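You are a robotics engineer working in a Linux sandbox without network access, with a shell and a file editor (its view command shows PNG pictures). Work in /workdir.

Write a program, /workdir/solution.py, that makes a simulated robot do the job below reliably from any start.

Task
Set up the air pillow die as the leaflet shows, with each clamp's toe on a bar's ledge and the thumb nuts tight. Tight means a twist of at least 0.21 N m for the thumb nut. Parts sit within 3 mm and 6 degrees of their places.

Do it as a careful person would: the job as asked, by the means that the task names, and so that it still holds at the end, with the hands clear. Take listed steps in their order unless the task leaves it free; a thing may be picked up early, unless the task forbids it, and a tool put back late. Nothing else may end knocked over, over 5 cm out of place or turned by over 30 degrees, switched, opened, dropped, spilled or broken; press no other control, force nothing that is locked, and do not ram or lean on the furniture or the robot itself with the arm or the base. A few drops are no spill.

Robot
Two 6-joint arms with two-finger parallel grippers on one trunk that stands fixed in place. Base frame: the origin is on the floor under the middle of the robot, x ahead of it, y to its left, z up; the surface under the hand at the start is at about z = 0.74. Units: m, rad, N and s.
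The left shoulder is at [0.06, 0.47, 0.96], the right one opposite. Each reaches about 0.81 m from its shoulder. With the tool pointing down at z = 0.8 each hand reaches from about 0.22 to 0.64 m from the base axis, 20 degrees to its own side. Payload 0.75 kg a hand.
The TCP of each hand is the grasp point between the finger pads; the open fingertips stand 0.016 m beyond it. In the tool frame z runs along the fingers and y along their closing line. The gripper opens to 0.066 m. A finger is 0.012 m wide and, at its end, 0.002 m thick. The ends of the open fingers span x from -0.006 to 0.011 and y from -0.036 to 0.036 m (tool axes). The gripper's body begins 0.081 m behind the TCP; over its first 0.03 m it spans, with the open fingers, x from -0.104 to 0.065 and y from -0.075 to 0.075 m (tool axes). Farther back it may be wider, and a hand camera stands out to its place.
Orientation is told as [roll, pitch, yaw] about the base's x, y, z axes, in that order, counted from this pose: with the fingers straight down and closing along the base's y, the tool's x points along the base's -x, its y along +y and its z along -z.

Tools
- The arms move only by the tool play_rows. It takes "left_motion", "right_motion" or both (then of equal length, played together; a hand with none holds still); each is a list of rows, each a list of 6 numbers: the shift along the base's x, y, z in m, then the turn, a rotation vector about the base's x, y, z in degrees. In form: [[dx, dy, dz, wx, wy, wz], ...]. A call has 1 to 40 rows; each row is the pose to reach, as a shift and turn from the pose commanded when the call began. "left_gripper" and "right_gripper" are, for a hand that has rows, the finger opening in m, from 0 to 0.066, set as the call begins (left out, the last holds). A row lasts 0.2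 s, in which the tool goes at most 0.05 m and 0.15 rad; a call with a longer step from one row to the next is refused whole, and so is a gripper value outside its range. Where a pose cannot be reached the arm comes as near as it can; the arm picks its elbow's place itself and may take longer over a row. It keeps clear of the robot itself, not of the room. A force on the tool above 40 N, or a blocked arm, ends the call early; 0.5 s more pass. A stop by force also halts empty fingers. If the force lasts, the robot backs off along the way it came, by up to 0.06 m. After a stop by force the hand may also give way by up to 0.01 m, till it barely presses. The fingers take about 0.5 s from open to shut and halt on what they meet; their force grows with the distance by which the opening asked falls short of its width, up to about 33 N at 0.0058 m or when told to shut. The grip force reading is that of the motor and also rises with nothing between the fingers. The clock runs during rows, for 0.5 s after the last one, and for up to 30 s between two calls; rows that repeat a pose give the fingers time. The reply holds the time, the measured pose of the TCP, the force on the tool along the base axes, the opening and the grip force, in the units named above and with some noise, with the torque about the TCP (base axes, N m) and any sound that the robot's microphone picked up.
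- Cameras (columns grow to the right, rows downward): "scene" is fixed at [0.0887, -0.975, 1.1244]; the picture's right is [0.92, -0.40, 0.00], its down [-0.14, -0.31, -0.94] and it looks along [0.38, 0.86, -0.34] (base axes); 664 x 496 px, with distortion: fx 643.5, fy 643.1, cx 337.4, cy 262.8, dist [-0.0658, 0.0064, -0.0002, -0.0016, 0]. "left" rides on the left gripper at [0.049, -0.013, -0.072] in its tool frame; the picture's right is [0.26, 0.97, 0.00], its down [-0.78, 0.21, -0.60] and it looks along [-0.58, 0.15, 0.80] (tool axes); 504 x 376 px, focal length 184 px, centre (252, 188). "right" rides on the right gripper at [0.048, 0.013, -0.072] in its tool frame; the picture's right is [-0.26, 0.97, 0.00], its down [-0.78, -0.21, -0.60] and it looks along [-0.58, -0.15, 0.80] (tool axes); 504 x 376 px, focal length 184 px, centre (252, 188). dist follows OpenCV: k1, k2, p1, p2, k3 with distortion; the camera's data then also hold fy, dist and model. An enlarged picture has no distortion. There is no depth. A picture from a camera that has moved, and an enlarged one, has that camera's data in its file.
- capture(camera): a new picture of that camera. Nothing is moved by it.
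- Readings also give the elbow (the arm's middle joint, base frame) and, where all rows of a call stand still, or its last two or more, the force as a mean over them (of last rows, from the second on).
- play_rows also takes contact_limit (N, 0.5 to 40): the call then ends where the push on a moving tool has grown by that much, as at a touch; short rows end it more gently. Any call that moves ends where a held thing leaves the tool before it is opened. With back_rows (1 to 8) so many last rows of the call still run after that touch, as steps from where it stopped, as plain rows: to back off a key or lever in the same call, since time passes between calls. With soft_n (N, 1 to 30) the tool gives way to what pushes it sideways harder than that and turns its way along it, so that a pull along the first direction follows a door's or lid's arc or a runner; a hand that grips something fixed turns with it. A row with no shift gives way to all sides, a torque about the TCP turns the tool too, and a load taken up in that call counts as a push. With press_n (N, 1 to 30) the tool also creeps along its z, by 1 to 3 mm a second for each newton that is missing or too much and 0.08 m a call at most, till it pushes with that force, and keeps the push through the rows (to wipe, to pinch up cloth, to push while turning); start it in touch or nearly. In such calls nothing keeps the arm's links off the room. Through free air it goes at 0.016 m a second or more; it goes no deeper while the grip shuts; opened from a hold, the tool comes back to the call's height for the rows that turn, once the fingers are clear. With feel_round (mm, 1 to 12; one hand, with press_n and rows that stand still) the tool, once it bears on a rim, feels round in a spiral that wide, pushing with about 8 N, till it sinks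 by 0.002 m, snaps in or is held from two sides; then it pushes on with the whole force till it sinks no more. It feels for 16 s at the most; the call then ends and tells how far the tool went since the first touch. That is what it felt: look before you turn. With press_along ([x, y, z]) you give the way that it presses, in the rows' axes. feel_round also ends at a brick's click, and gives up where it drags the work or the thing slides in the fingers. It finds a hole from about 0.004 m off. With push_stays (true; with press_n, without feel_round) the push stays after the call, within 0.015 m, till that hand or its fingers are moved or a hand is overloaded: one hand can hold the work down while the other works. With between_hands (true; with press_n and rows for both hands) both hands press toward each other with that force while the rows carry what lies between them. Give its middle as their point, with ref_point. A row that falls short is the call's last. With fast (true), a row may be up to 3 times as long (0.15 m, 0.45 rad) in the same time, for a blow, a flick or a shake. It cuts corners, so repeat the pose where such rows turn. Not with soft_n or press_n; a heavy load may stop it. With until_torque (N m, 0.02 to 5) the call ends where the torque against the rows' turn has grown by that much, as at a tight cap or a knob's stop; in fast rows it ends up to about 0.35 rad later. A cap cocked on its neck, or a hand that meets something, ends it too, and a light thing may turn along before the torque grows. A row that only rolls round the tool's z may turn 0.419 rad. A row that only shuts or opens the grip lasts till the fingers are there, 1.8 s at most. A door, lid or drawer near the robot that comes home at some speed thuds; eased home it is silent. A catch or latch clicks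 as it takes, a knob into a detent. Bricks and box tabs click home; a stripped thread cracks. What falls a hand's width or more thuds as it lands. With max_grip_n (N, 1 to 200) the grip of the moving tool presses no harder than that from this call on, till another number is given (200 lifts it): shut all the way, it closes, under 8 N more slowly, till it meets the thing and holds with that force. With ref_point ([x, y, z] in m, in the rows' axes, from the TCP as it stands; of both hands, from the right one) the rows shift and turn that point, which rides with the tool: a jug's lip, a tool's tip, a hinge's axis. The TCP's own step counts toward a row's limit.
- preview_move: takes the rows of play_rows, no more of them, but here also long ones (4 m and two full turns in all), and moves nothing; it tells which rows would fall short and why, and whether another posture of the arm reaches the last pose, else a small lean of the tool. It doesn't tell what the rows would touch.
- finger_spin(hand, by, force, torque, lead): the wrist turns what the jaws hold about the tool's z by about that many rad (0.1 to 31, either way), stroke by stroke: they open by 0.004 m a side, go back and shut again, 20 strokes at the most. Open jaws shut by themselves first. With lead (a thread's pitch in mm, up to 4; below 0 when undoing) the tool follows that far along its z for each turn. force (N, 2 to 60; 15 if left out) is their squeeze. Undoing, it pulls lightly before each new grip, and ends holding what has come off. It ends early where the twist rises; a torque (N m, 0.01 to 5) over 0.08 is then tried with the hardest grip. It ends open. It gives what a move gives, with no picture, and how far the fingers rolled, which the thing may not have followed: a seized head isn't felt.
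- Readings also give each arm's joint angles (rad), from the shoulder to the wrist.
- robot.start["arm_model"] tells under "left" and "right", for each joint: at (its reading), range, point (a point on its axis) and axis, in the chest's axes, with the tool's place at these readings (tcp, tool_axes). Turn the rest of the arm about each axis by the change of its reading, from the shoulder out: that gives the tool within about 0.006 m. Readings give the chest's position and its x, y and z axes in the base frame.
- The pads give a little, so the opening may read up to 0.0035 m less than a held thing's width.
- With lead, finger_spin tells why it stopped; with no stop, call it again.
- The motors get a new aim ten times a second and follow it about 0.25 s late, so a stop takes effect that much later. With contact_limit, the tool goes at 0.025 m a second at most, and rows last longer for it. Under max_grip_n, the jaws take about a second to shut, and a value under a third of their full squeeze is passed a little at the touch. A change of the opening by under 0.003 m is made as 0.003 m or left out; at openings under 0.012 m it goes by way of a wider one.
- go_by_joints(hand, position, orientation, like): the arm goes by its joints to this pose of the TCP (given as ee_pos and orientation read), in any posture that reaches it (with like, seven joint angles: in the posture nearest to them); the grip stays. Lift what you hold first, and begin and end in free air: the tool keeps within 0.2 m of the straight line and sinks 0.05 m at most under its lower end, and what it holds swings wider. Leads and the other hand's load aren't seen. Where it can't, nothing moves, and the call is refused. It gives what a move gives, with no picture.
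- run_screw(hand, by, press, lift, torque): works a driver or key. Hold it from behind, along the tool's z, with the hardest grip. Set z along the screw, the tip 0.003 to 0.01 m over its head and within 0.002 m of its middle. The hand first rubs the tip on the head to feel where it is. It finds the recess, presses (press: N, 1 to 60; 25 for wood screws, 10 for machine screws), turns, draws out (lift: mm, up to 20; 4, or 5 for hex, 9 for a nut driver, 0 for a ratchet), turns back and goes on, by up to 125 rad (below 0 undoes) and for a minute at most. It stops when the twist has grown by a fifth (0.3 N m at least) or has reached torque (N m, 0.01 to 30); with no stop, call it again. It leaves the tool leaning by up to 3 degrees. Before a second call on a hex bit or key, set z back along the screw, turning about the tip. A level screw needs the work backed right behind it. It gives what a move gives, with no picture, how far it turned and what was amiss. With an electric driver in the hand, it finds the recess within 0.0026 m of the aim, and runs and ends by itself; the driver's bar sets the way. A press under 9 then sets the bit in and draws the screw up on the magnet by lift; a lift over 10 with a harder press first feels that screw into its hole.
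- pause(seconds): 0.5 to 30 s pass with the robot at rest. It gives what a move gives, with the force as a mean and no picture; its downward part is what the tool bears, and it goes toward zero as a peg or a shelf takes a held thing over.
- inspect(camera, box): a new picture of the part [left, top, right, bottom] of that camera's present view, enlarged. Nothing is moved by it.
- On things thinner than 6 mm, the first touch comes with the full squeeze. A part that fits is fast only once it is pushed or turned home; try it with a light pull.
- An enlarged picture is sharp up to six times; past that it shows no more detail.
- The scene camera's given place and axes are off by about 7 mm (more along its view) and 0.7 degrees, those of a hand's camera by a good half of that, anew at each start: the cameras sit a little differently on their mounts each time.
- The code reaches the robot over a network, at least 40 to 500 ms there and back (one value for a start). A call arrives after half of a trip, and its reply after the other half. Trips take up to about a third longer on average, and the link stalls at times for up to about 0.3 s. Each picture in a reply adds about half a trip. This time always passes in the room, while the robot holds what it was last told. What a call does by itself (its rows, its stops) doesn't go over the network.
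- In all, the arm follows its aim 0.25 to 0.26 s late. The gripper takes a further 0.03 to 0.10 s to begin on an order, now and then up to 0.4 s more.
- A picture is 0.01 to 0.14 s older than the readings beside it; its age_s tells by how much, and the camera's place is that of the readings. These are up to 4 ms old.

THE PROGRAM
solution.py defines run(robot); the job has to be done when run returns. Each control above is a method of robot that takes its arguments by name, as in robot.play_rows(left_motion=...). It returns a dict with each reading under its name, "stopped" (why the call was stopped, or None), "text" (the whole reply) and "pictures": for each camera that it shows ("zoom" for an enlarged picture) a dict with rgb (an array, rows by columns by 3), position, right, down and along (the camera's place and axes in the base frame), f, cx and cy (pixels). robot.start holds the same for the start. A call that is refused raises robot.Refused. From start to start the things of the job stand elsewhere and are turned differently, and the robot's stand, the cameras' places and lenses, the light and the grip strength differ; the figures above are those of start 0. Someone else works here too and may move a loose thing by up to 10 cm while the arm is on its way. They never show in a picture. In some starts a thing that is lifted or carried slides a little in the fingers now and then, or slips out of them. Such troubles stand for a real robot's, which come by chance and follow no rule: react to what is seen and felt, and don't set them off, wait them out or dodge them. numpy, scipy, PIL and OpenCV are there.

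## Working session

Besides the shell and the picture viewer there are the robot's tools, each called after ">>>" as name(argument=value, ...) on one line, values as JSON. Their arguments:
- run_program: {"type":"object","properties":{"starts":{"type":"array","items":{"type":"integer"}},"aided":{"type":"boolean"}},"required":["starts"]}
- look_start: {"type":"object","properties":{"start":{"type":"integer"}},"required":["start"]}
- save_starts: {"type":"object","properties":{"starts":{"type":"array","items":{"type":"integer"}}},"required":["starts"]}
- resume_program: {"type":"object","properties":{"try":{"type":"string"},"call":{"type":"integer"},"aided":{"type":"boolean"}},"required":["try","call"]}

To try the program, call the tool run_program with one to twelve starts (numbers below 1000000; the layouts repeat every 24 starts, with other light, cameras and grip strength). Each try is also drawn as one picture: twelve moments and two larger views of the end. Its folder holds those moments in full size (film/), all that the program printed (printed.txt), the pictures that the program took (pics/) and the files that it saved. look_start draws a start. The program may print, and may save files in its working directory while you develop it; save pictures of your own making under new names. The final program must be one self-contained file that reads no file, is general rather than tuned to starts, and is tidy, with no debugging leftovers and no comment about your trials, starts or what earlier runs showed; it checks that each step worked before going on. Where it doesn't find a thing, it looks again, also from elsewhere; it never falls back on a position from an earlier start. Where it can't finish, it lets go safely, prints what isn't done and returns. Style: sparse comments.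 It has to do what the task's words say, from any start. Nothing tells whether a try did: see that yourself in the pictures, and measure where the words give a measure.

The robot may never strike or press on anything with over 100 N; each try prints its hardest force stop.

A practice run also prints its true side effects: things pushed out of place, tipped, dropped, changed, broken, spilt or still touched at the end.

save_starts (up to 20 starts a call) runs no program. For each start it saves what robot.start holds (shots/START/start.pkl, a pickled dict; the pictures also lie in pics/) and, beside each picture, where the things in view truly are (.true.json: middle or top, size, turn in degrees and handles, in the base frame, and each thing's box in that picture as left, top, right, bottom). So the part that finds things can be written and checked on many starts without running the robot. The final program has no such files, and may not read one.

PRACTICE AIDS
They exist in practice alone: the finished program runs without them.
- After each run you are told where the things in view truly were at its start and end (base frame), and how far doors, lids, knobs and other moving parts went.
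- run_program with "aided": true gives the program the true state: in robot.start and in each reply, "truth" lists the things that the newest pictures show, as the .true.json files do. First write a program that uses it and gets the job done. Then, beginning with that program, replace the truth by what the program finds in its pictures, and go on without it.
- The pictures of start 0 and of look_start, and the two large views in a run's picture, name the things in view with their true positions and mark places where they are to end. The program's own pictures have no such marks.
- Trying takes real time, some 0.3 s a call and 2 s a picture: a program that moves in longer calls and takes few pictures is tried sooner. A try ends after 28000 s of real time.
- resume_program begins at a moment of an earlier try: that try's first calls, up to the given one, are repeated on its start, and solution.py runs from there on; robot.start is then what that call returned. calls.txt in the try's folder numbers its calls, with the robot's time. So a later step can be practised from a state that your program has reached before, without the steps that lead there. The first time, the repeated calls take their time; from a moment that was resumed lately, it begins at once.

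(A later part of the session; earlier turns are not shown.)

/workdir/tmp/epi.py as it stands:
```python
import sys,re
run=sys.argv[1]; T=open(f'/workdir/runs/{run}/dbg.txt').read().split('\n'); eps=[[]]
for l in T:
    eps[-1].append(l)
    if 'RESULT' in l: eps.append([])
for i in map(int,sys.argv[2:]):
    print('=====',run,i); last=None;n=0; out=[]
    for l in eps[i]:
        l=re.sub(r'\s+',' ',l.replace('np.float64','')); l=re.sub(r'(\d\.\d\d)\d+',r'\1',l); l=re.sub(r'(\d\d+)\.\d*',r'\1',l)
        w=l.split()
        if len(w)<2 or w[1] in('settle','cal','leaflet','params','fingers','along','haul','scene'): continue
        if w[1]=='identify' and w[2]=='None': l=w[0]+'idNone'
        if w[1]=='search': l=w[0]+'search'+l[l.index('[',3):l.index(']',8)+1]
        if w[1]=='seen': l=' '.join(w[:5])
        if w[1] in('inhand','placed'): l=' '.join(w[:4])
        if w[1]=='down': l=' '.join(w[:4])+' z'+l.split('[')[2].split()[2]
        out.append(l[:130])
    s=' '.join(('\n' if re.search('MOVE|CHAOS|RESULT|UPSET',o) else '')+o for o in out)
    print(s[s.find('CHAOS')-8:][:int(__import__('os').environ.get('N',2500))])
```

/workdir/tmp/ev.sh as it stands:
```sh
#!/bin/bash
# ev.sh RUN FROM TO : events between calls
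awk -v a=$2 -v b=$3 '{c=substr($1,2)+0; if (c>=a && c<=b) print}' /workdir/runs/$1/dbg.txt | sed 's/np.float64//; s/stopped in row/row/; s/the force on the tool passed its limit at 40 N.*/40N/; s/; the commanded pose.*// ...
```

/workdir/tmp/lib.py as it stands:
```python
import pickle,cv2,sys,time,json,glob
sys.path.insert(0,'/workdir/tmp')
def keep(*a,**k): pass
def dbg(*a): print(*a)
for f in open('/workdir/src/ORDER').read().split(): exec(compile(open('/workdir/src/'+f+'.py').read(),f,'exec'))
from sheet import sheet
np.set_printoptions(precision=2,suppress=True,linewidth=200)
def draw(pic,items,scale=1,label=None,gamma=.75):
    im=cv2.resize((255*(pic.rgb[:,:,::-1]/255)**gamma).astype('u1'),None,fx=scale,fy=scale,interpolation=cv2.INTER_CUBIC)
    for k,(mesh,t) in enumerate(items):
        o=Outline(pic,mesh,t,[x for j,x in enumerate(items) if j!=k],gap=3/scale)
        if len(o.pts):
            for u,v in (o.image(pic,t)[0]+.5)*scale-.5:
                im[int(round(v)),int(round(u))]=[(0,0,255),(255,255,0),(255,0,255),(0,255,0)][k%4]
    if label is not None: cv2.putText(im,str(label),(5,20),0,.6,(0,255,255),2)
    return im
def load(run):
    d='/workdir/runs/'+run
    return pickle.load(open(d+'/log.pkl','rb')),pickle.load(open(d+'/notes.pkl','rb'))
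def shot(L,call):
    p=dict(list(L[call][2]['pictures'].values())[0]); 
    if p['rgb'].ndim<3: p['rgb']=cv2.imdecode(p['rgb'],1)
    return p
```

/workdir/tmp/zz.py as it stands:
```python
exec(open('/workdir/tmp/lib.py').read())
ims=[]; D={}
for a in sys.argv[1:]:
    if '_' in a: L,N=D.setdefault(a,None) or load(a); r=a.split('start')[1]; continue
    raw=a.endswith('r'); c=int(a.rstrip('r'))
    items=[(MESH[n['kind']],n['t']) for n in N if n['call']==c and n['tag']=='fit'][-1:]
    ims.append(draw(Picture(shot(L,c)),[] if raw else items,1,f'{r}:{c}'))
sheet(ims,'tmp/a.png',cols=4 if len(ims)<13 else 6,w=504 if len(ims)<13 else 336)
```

View /workdir/tmp/a.png

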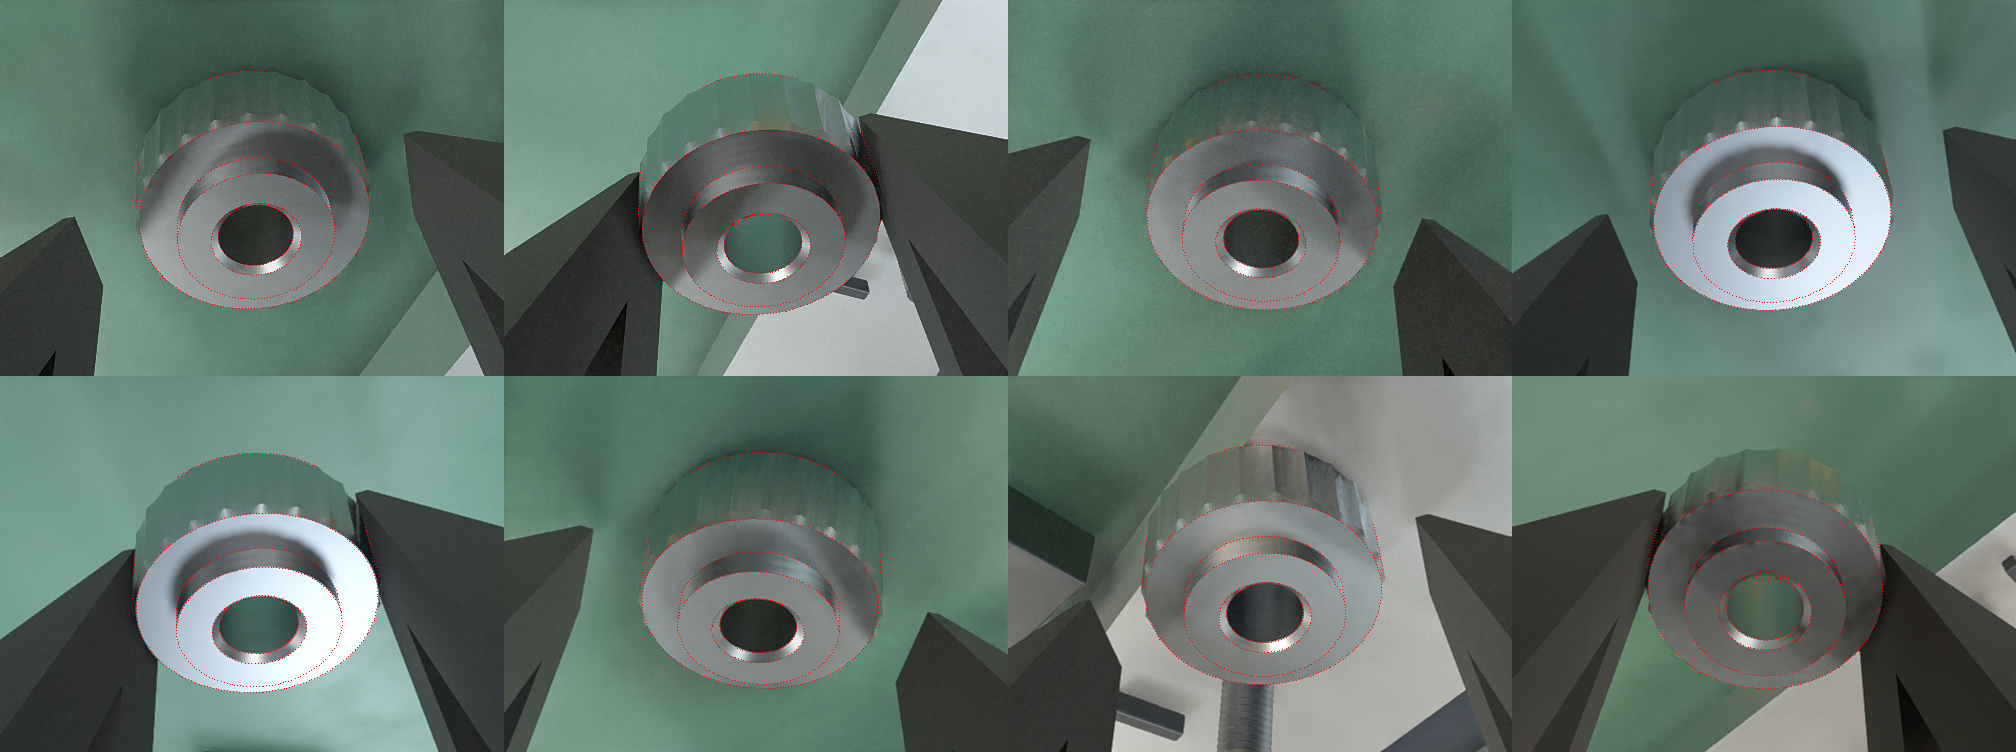

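```bash
cd /workdir && N=1500 python tmp/epi.py 026_start52 4 5 7; N=1700 python tmp/epi.py 026_start53 4 7; N=1800 python tmp/epi.py 026_start55 4 5
```

```text
===== 026_start52 4
 
[293] CHAOS long [30 79 69] [-0.24 -0.4 0.88] 
[295] UPSET the load has gone [300] identify ('long', False) [28 60 9.38] [-0.7 0.03 -0.71] -166 1.57 [300]search[42 86 16 ] [306] placed 0.83 0.83 [306] Traceback (most recent call last):  File "solution.py", line 2145, in run  try: job.work()  File "solution.py", line 2080, in work  if tries[id(seat)] > 50 or not self.advance(kind, seat):  File "solution.py", line 2058, in advance  move = self.next_move(kind, seat)  File "solution.py", line 2039, in next_move  move = (not part.fallen and choose(bench, self.arms, [part], seat)) or rescue(bench, self.arms, part)  File "solution.py", line 1551, in rescue  for width, room in itertools.product(np.unique(widths[batch]), (0.02, 0.01, 0.00)): IndexError: arrays used as indices must be of integer (or boolean) type 
[306] RESULT long FAIL 52
===== 026_start52 5
 
[319] CHAOS short [ 85 144 46] [-0.15 0. 0.99] 
[321] UPSET the load has gone [326] identify ('short', True) [ 42 145 9.89] [ 1. -0. -0.01] 176 1.21 [326]search[ 84 160 16 ] 
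[326] MOVE short ('left', False, (4.6), 36, 0.05, 0) [ 42 145 9.89] [ 0. 90 -6.] 514 [329] seen 0.77 421 0.98 [331] seen 0.89 411 0.98 [333] closed 57 58 [335] inhand 0.9 0.9 [335] PUT False 2.93 (array([-87, 207, -15]), array([0.1 , 0. , 0.99])) [338]idNone [339] inhand 0.89 0.89 [346] identify ('short', True) [-83 210 0.26] [0. 0. 1.] 39 1.88 [347]idNone [347]search[-86 208 0.86] 
[347] MOVE short ('left', True, (1.5), 10, 0.01, 0) [-83 210 0.26] [ 0. 90 -6.] 550 [350] seen 0.75 304 0.88 [352] seen 0.78 297 0.82 [354] closed 11 12 [356] inhand 0.71 0.71 [356] PUT True 0.93 [ 0. -0. 0. 0. 0. 0.] [359] inhand 0.78 0.78 [363] down 0 32 z21 [364] inhand 0.77 0.78 [373] down 0 6.0 z7.46 [374] down 0 6.0 z7.47 [377] inhand 0.34 0.81 [379] inhand 0.73 0.74 [379] PUT False 2.8 (array([-88 , 273, -16 ]), array([0., 0., 1.])) [382] inhand 0.77 0.77 [391]idNone [394]idNone [395] placed 0.86 0.86 [398]idNone [401]idNone [402] placed 0.71 0.72 
[402] MOVE short ('left', True, (1.5), 25, 0.01, 0) [-13 237 -0.26] [ 0. 90 -6.] 627 [406] seen 0.91 365 0.94 [408] seen 0.91 328 0.93 [411] closed 11 12 [413] inhand 0.91 0.91 [413] PUT True 0.57 [ 0. -0. 0. 0. 0. 0.] [416]idNone [417] inhand 0.86 0.87 [419] down 0 32 z23 [420] inhand 0.84 0.82 [429] down 0 6.0 z10 [432]idNone [433] inhand 0.45 0.81 [435] inhand 0.79 0.79
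===== 026_start52 7
 
[571] CHAOS clamp [-94 53 55] [-0.56 0. 0.83] 
[573] UPSET the load has gone [578]idNone [579]idNone [580] identify ('clamp', True) [-108 62 5.54] [-0. -0. 1.] -5.82 1.73 [580]search[-92 50 4.95] [583]idNone [586]idNone [587] placed 0.69 0.7 [592] placed 0.85 0.86 
[592] MOVE clamp ('right', True, (2.2), 18, 0.02, 0) [-108 62 5.54] [ 0. 132 0.] 925 [595] seen 0.69 232 0.97 [597] seen 0.7 245 0.96 [599] closed 23 24 [601] inhand 0.78 0.77 [601] PUT True 1.47 [ 0. -0. 7. 0. 0. 0.] [604] inhand 0.77 0.77 [612] down 0 9.0 z4.7 [613] down 0 9.0 z4.4 [618]idNone [619] placed 0.22 0.71 [619] straighten left 0.68 [ 2.09 -13 -20 -730 223 -2595] [625] pushed [ 4.47 1.37 1.28 -5.32 -5.33 7.54] [630] placed 0.08 0.71 [630] straighten left -1.4 [ 17 18 -20 413 -166 2343 ] [637] pushed [-2.39 -1.1 -1.71 3.8 4.12 -4.72] [642] placed 0.15 0.72 [642] straighten left 0.68 [ 2.09 -13 -20 -730 223 -2595] [647] pushed [ 3.85 1.18 2.9 -5.98 -9.77 5.71] [652] placed 0.16 0.69 [652] straighten left 0.68 [ 2.09 -13 -20 -730 223 -2595] [657] pushed [ 3.63 1.31 3.11 -8.56 -10 10] [662] placed 0.16 0.68 [662] straighten left 0.68 [ 2.09 -13 -20 -730 223 -2595] [667] pushed [ 3.44 1.99 3.33 -4.95 -8.53 11] [672] placed 0.16 0.68 [672] straighten left 0.68 [ 2.09 -13 -20 -730 223 -2595] [678] pushed [ 3.12 1.2 3.63 -8.49 -10 13] [683] placed 0.16 0.69 
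[683] MOVE clamp ('left', True, (2.4), 23, 0.02, 0) [ 0.18 121 12] [ 0. 132 0.] 1091 [687]idNone [688] seen 0.76 170 0.98 [690] seen 0.7 243 0.98 [693] c
===== 026_start53 4
 
[408] CHAOS long [156 210 54 ] [0.06 0.22 0.97] 
[410] UPSET the load has gone [415] identify ('long', False) [162 232 -13] [-1. -0.03 -0.01] 16 1.77 [415]search[122 196 16 ] 
[415] MOVE long ('left', False, (14), 44, 0.03, 19) [162 232 -13] [-60 0. -6.] 802 [418] seen 0.86 202 0.98 [420] seen 0.73 225 0.86 [422] closed 31 32 [456] inhand 0.67 0.68 [456] PUT False 1.58 (array([-144, 277 , 43 ]), array([0., 1., 0.])) [477] inhand 0.74 0.75 [484] identify ('long', True) [-132 267 43] [ 0. -1. 0.] -119 1.74 [485]idNone [485]search[-129 272 43] 
[485] MOVE long ('left', False, (2.2), 42, 0.01, 0) [-132 267 43] [-60 0. -6.] 955 [488] seen 0.75 265 0.77 [491] seen 0.52 296 0.89 [493] closed 11 12 
[494] RESULT long FAIL 311
===== 026_start53 7
 
[693] CHAOS clamp [22 59 62] [0.6 0. 0.8] 
[695] UPSET the load has gone [700] identify ('long', True) [-35 252 -0.15] [-0. 0. 1.] -39 1.78 [701] identify ('clamp', True) [75 64 5.24] [-0. 0. -1.] -115 1.73 [701]search[14 68 4.95] [706] placed 0.89 0.89 [711] placed 0.88 0.8 [716] placed 0.79 0.8 
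[716] MOVE clamp ('left', False, (14), 36, 0.04, 0) [75 64 5.24] [ 0. 132 0.] 1403 [719] seen 0.62 287 0.99 [722] seen 0.63 281 0.99 [725] closed 47 48 [727] inhand 0.74 0.74 [727] PUT False 1.8 (array([-182, 98, -3.13]), array([-0. , 0.99, -0.1 ])) [730] inhand 0.81 0.81 [737] identify ('clamp', True) [-172 96 -4.1 ] [-0. 1. -0.] 140 1.61 [737]search[-172 96 -3.64] 
[737] MOVE clamp ('left', False, (5.0), 42, 0.04, 0) [-172 96 -4.1 ] [ 0. 132 0.] 1444 [740] seen 0.77 269 0.99 [742] seen 0.77 254 0.95 [744] closed 47 48 [746] inhand 0.83 0.83 [746] PUT False 1.84 (array([-177, 88, -13 ]), array([0. , 0.21, 0.98])) [749] inhand 0.86 0.57 [756] identify ('clamp', False) [-172 80 -7.69] [ 0.14 -0.02 -0.99] 120 1.6 [756]search[-172 80 -8.67] 
[756] MOVE clamp ('left', False, (9.8), 26, 0.02, 0) [-172 80 -7.69] [ 0. 132 0.] 1486 [759] seen 0.75 204 0.99 
[759] MOVE clamp ('left', False, (9.8), 39, 0.02, 0) [-171 79 -12] [ 0. 132 0.] 1495 [762] seen 0.71 211 0.99 [765] seen 0.67 217 0.98 [769] closed 23 24 [771] inhand 0.64 0.66 [771] PUT False 1.78 (array([-175, 92, -2. ]), array([-1., 0., 0.])) [774] inhand 0.62 0.63 [781] identify ('clamp', False) [-172 94 8.31] [-1. 0. 0.02] -126 1.66 [781]search[-172 96 8.] 
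[781] MOVE clamp ('left', False, (2.4), 35, 0.02, 0) [-172 94 8.31] [ 0. 132 0.] 1535 [784] seen 0.76 184 0.97 [786] seen 0.82 271 0.98 [788] closed 23 24 [790] inhand 0.85
===== 026_start55 4
 
[408] CHAOS long [-59 192 68] [0.24 0.38 0.89] 
[410] UPSET the load has gone [414] gone corner [-137 107 -2.12] 0.03 [414]search[-37 212 16 ] [417] identify ('long', False) [-120 208 -12] [-1. -0. -0.07] 126 1.78 [417]search[-115 212 -6. ] [420] identify ('corner', False) [-140 103 0.77] [ 0.89 -0.46 -0. ] -121 1.51 [420]search[-128 110 -6. ] 
[420] MOVE long ('left', False, (9.7), 36, 0.03, 88) [-120 208 -12] [-60 0. -6.] 766 [423] seen 0.82 183 0.99 [425] seen 0.62 184 0.99 [428] closed 31 32 [430] inhand 0.5 0.68 [430] PUT False 1.79 (array([-184, 234, 43 ]), array([0., 1., 0.])) [433] inhand 0.7 0.73 [440] identify ('long', False) [-174 220 44 ] [ 0.03 -1. -0.03] -142 1.75 [440]search[-172 224 43] 
[440] MOVE long ('left', False, (2.3), 38, 0.01, 0) [-174 220 44 ] [-60 0. -6.] 810 [443] seen 0.8 228 0.8 [445] seen 0.66 247 0.8 [448] closed 11 12 [450] inhand 0.67 0.68 [450] PUT False 2.18 (array([-168 , -31, -9.81]), array([-0. , -0.1 , 0.99])) [453] inhand 0.7 0.7 [461] identify ('long', True) [-170 -33 0.34] [ 0. -0. 1.] 159 1.88 [461]search[-172 -32 6.1] 
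[461] MOVE long ('right', True, (0.4), 10, 0.01, 0) [-170 -33 0.34] [-60 0. -6.] 853 [464] seen 0.91 392 0.95 [468] seen 0.87 344 0.94 [473] closed 11 12 [475] inhand 0.79 0.78 [475] PUT True 0.23 [0. 0. 0. 0. 0. 0.] [478] inhand 0.8 0.78 [478] gap -0.09 0.54 [482] down 0 32 z16 [483] inhand 0.79 0.84 [489] down 0 6.0 z3.8 [490] down 0 6.0 z3.79 [493] inhand 0.71 0.72 [499] down 1 6.0 z3.51 [500] down 1 6.0 z3.3 [503] inhand 0.8 0.82 [510] down 2 6.0 z3.39 [511] down 2 6.0 z3.29 [514] inhand 0.84 0.89 [521] down 3 6.0 z2.69 [522] down 3 6.0 z2.69 [525] inhand 0.85 0.89 [527] inhand 0.82 0.83 [527] PUT False 1.7 (array([-127, -226, -16 ]), array([0., 0., 1.])) [530] inhand 0.89 0.9 [539] placed 0.88 0.88 [544]
===== 026_start55 5
 
[591] CHAOS short [-61 64 42] [-0.11 0.04 0.99] 
[593] UPSET the load has gone [598] identify ('short', False) [-90 25 3.98] [-0.96 -0.01 -0.29] 32 1.57 [598]search[-59 62 16 ] [603] placed 0.88 0.88 [608] placed 0.73 0.74 
[608] MOVE short ('right', False, (4.8), 53, 0.05, 0) [-90 25 3.98] [ 0. 90 -6.] 1083 [612] seen 0.73 332 0.93 [616] seen 0.78 320 0.86 [618] closed 57 58 [620] inhand 0.84 0.84 [620] PUT False 2.66 (array([-89, 205, -14]), array([-0.1 , 0. , 0.99])) [623] inhand 0.92 0.92 [632] identify ('short', True) [-87 209 0.19] [0. 0. 1.] 40 1.91 [633]idNone [633]search[-86 208 0.85] 
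[633] MOVE short ('left', True, (0.7), 10, 0.01, 0) [-87 209 0.19] [ 0. 90 -6.] 1137 [636] seen 0.76 317 0.79 [638] seen 0.77 313 0.77 [641] closed 11 12 [643] inhand 0.72 0.71 [643] PUT True 0.57 [ 0. -0. 0. 0. 0. 0.] [646] inhand 0.71 0.71 [651] down 0 32 z26 [652] down 0 32 z22 [653] inhand 0.26 0.71 [655] inhand 0.66 0.65 [655] PUT False 2.23 (array([-46, 224, -16]), array([0., 0., 1.])) [658] inhand 0.7 0.7 [667] placed 0.89 0.89 
[667] MOVE short ('left', True, (1.8), 18, 0.01, 0) [-43 224 0.] [ 0. 90 -6.] 1197 [670] seen 0.73 316 0.85 [673] seen 0.69 306 0.8 [676] closed 11 12 [678] inhand 0.73 0.72 [678] PUT True 0.4 [ 0. -0. 0. 0. 0. 0.] [681] inhand 0.73 0.73 [686] down 0 32 z26 [687] down 0 32 z24 [688] inhand 0.37 0.76 [690] inhand 0.69 0.68 [690] PUT False 2.26 (array([-46, 224, -16]), array([0., 0., 1.])) [693] inhand 0.72 0.72 [702] placed 0.89 0.89 
[702] MOVE short ('left', True, (2.8), 18, 0.01, 0) [-43 224 0.] [ 0. 90 -6.] 1257 [705] seen 0.73 314 0.87 [707] seen 0.68 306 0.8 [709] closed 11 12 [711] inhand 0.71 0.72 [711] PUT True 0.39 [ 0. -0. 0. 0. 0. 0.] [714] inhand 0.72 0.72 [717] down 0 32 z28 [718] down 0 32 z26 [719] inhand 0.65 0.73 [721] inhand 0.6
```

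```bash
cd /workdir && tmp/ev.sh 026_start55 474 592 | grep -v settle | cut -c1-140 | head -60; python - <<'E'
import pickle
L=pickle.load(open('/workdir/runs/026_start55/log.pkl','rb'))
print([(i,L[i][0]) for i in range(476,545) if L[i][0] in('capture','inspect')])
E
```

```text
[475] inhand 0.79 0.78 230 [ 0.04 0.18 0.15 -2.35 1.64 0.46] [ 0.12 2.91 0.66 -11.12 3.49 2.53] 11.5
[475] PUT True 0.23 [0. 0. 0. 0. 0. 0.]
[478] inhand 0.8 0.78 229 [-0.2 0.3 -0.16 3.29 7.42 0.23] [-0.28 3.39 -0.74 23.88 4.49 -5.59] 11.5
[478] gap -0.09 0.54
[482] down 0 32.0 [-1.05 -1.97 16.64 -6.49 3.85 -3.19]
[483] inhand 0.79 0.84 230 [ 0.88 -0.72 -0.46 -53.22 2.21 11.96] [ 0.66 9.3 -2.33 -39.76 -5.07 9.26] 11.5
[489] down 0 6.0 [-0.23 2.02 3.8 3.48 -5.59 7.41]
[490] down 0 6.0 [-0.34 1.93 3.79 10.46 -7.67 9.17]
[493] inhand 0.71 0.72 230 [ 0.55 -0.34 0.08 -39.97 -17.57 2.4 ] [ 0.44 9.48 -0.67 -37.04 -17.82 1.4 ] 11.5
[499] down 1 6.0 [-0.75 -1.07 3.51 -1.05 -0.78 10.25]
[500] down 1 6.0 [-0.55 3.54 3.3 8.81 -7.98 10.6 ]
[503] inhand 0.8 0.82 246 [ -0.09 0.31 -0.13 -23.9 -4.86 -3.32] [ -0.06 4. -0.35 -32.82 -6.86 -1.35] 11.8
[510] down 2 6.0 [ 1.03 1.85 3.39 3.68 -2.46 11.25]
[511] down 2 6.0 [ 1.03 1.96 3.29 5.6 -6.51 8.99]
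[514] inhand 0.84 0.89 251 [ -0.68 -0.01 -0.53 -23.93 15.01 -4.52] [-0.89 0.35 -2.18 -3.42 8.46 -9.41] 11.8
[521] down 3 6.0 [-1.07 0.7 2.69 1.94 -2.68 5.47]
[522] down 3 6.0 [-1.07 2.4 2.69 2.91 -4.71 5.37]
[525] inhand 0.85 0.89 248 [ -0.22 0.36 -0.43 -12.64 6.8 -2.09] [-0.35 7.29 -1.87 6.63 1.28 -6.56] 11.5
[527] inhand 0.82 0.83 247 [ 0.39 1.15 -0.03 0.98 -12.56 0.15] [ 0.46 7.36 0.16 -19.17 -13.5 5.06] 11.5
[527] PUT False 1.7 (array([-127.5, -226.6, -16. ]), array([0., 0., 1.]))
[530] inhand 0.89 0.9 253 [-0.45 0.12 -0.36 -5.81 11.9 0.31] [-0.59 -2.22 -1.47 8.15 7.7 -3.08] 11.5
[539] placed 0.88 0.88 476 [ 0.44 0.55 0.26 -3.97 0.46 -0.01] [ 0.44 0.55 0.28 -3.93 0.33 0.04] 0.72
[544] placed 0.85 0.85 210 [-0.2 -0.26 -0.27 -0.81 -2.42 0. ] [-0.17 -0.29 -0.32 -2.24 -3.5 -0.01] 0.63
[549] placed 0.73 0.74 336 [ 0.46 -0.25 0.49 3.49 -0.66 -16.49] [ 0.39 -1.04 1.07 3.33 1.02 -43.04] 0.91
[554] placed 0.9 0.92 350 [ 0.47 1.06 0.67 -0.56 -1.27 25.64] [ 0.46 1.05 0.8 -0.69 -0.91 25.61] 0.99
[554] MOVE long ('right', True, (1.4), 0, 0.012, 0) [-129. -224. 0.] [-60. 0. -6.] 993.3
[556] gone long [-129. -224. 0.] 0.0
[559] identify ('long', True) [-148.59 -304.72 -0.1 ] [-0.01 0. 1. ] 121.15 1.68
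[559] search right [-129. -224. 0.] 1 357 []
[559] MOVE long ('right', True, (0.4), 0, 0.012, 0) [-148.59 -304.72 -0.1 ] [-60. 0. -6.] 1000.5
[562] identify None None None None 1.15
[563] seen 0.86 380 0.94 [ 0.12 -0.36 0.21 0.13 -2.11 1.25]
[566] seen 0.84 340 0.95 [ 0.22 0.55 0.17 0.33 -1.16 0.76]
[568] closed 11.5 12.0
[569] RESULT long FAIL 302
[571] inhand 0.86 0.86 248 [ 0.04 0.11 0.07 -2.76 -0.84 -4.17] [ 0.1 1.15 0.42 -8.83 0.15 -2.73] 11.5
[571] PUT False 1.7 (array([-127.5, -226.6, -16. ]), array([0., 0., 1.]))
[574] inhand 0.89 0.88 250 [ 0.05 0.14 0.04 0.09 -0.47 0.43] [ 0.06 4.02 0.2 -2.82 0.14 0.97] 11.5
[578] MOVE short ('left', False, (2.7), 10, 0.012, 0) [110.79 229.95 -0.5 ] [ 0. 90. -6.] 1035.2
[582] seen 0.83 354 0.87 [ 0.92 0.07 0.27 1.32 -6.45 3.63]
[584] seen 0.76 312 0.85 [-0.3 0.43 0.26 1.18 -1.49 -1.48]
[589] closed 11.5 12.0
[591] CHAOS short [-61.89 64.23 42.27] [-0.11 0.04 0.99]
[(477, 'capture'), (478, 'inspect'), (483, 'inspect'), (492, 'capture'), (493, 'inspect'), (502, 'capture'), (503, 'inspect'), (513, 'capture'), (514, 'inspect'), (524, 'capture'), (525, 'inspect'), (527, 'inspect'), (529, 'capture'), (530, 'inspect'), (536, 'capture'), (538, 'capture'), (539, 'inspect'), (541, 'capture'), (543, 'capture'), (544, 'inspect')]
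```

```bash
cd /workdir && python tmp/zz.py 026_start55 477r 483 492r 493 513r 514 548r 553r 2>&1 | tail -3; grep -n "gap\|down .* 6.0" runs/026_start*/dbg.txt | grep -A3 gap | sed 's/runs.026_start//; s/.dbg.txt//; s/  */ /g' | cut -c1-90 | head -50
```

```text
49:268:[431] gap 0.72 0.8
49:273:[438] down 0 6.0 [ 0.35 -0.44 0.36 -0.61 2.2 -1.07]
49:326:[528] down 0 6.0 [-0.3 0.38 0.79 -1.21 -1.91 0.25]
50:137:[227] down 0 6.0 [ 0.18 -0.8 -0.11 -3.22 -2.74 1.32]
--
50:241:[410] gap 0.15 1.41
50:248:[430] down 0 6.0 [ 0.29 -1.02 0.48 -0.81 -3.38 -3.12]
50:286:[494] down 0 6.0 [-0.19 -0.2 0.05 -0.98 1.19 -1.01]
51:211:[368] down 0 6.0 [ 0.34 0.28 -0.27 0.21 1.15 -1.2 ]
--
55:277:[478] gap -0.09 0.54
55:282:[489] down 0 6.0 [-0.23 2.02 3.8 3.48 -5.59 7.41]
55:283:[490] down 0 6.0 [-0.34 1.93 3.79 10.46 -7.67 9.17]
55:286:[499] down 1 6.0 [-0.75 -1.07 3.51 -1.05 -0.78 10.25]
--
56:273:[450] gap 0.87 1.61
56:278:[458] down 0 6.0 [ 0.18 0.07 0.97 -4.36 -2.18 -2.91]
56:322:[525] down 0 6.0 [-0.91 -0.02 -0.13 1.42 2.62 -2.69]
58:198:[315] down 0 6.0 [-0.37 0. -0.05 -0.91 0.95 0.74]
--
58:317:[513] gap 0.89 0.44
58:322:[523] down 0 6.0 [ 0.12 -0.4 0.62 -4.18 -1.97 -1.89]
58:396:[656] down 0 6.0 [-0.45 0.34 0.25 1.13 0.68 -0.45]
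59:153:[234] down 0 6.0 [ 0.9 -0.84 4.38 -4.26 -4.09 0.83]
--
62:253:[441] gap 1.32 0.5
62:258:[450] down 0 6.0 [-0.52 1.13 0.99 5.24 0.88 -1.99]
62:331:[600] down 0 6.0 [-0.14 -0.21 0.52 1.52 -1.48 -0.81]
63:175:[267] down 0 6.0 [ 0.02 0.27 0.04 0.69 -1.3 0.17]
--
63:254:[395] gap 0.74 0.86
63:259:[402] down 0 6.0 [ 0.58 0.61 0.26 3.44 -0.22 3.19]
63:321:[508] down 0 6.0 [ 0.97 -0.33 0.08 -1.36 -2.15 -0.31]
64:220:[347] down 0 6.0 [ 0.11 0.14 -0.06 2.26 -1.76 -3.96]
--
64:293:[464] gap 0.95 0.58
64:298:[473] down 0 6.0 [-0.01 1.01 0.43 0. 2.04 -2.14]
64:339:[541] down 0 6.0 [ 0.64 -0.52 1.78 -1.94 -3.16 -0.52]
```

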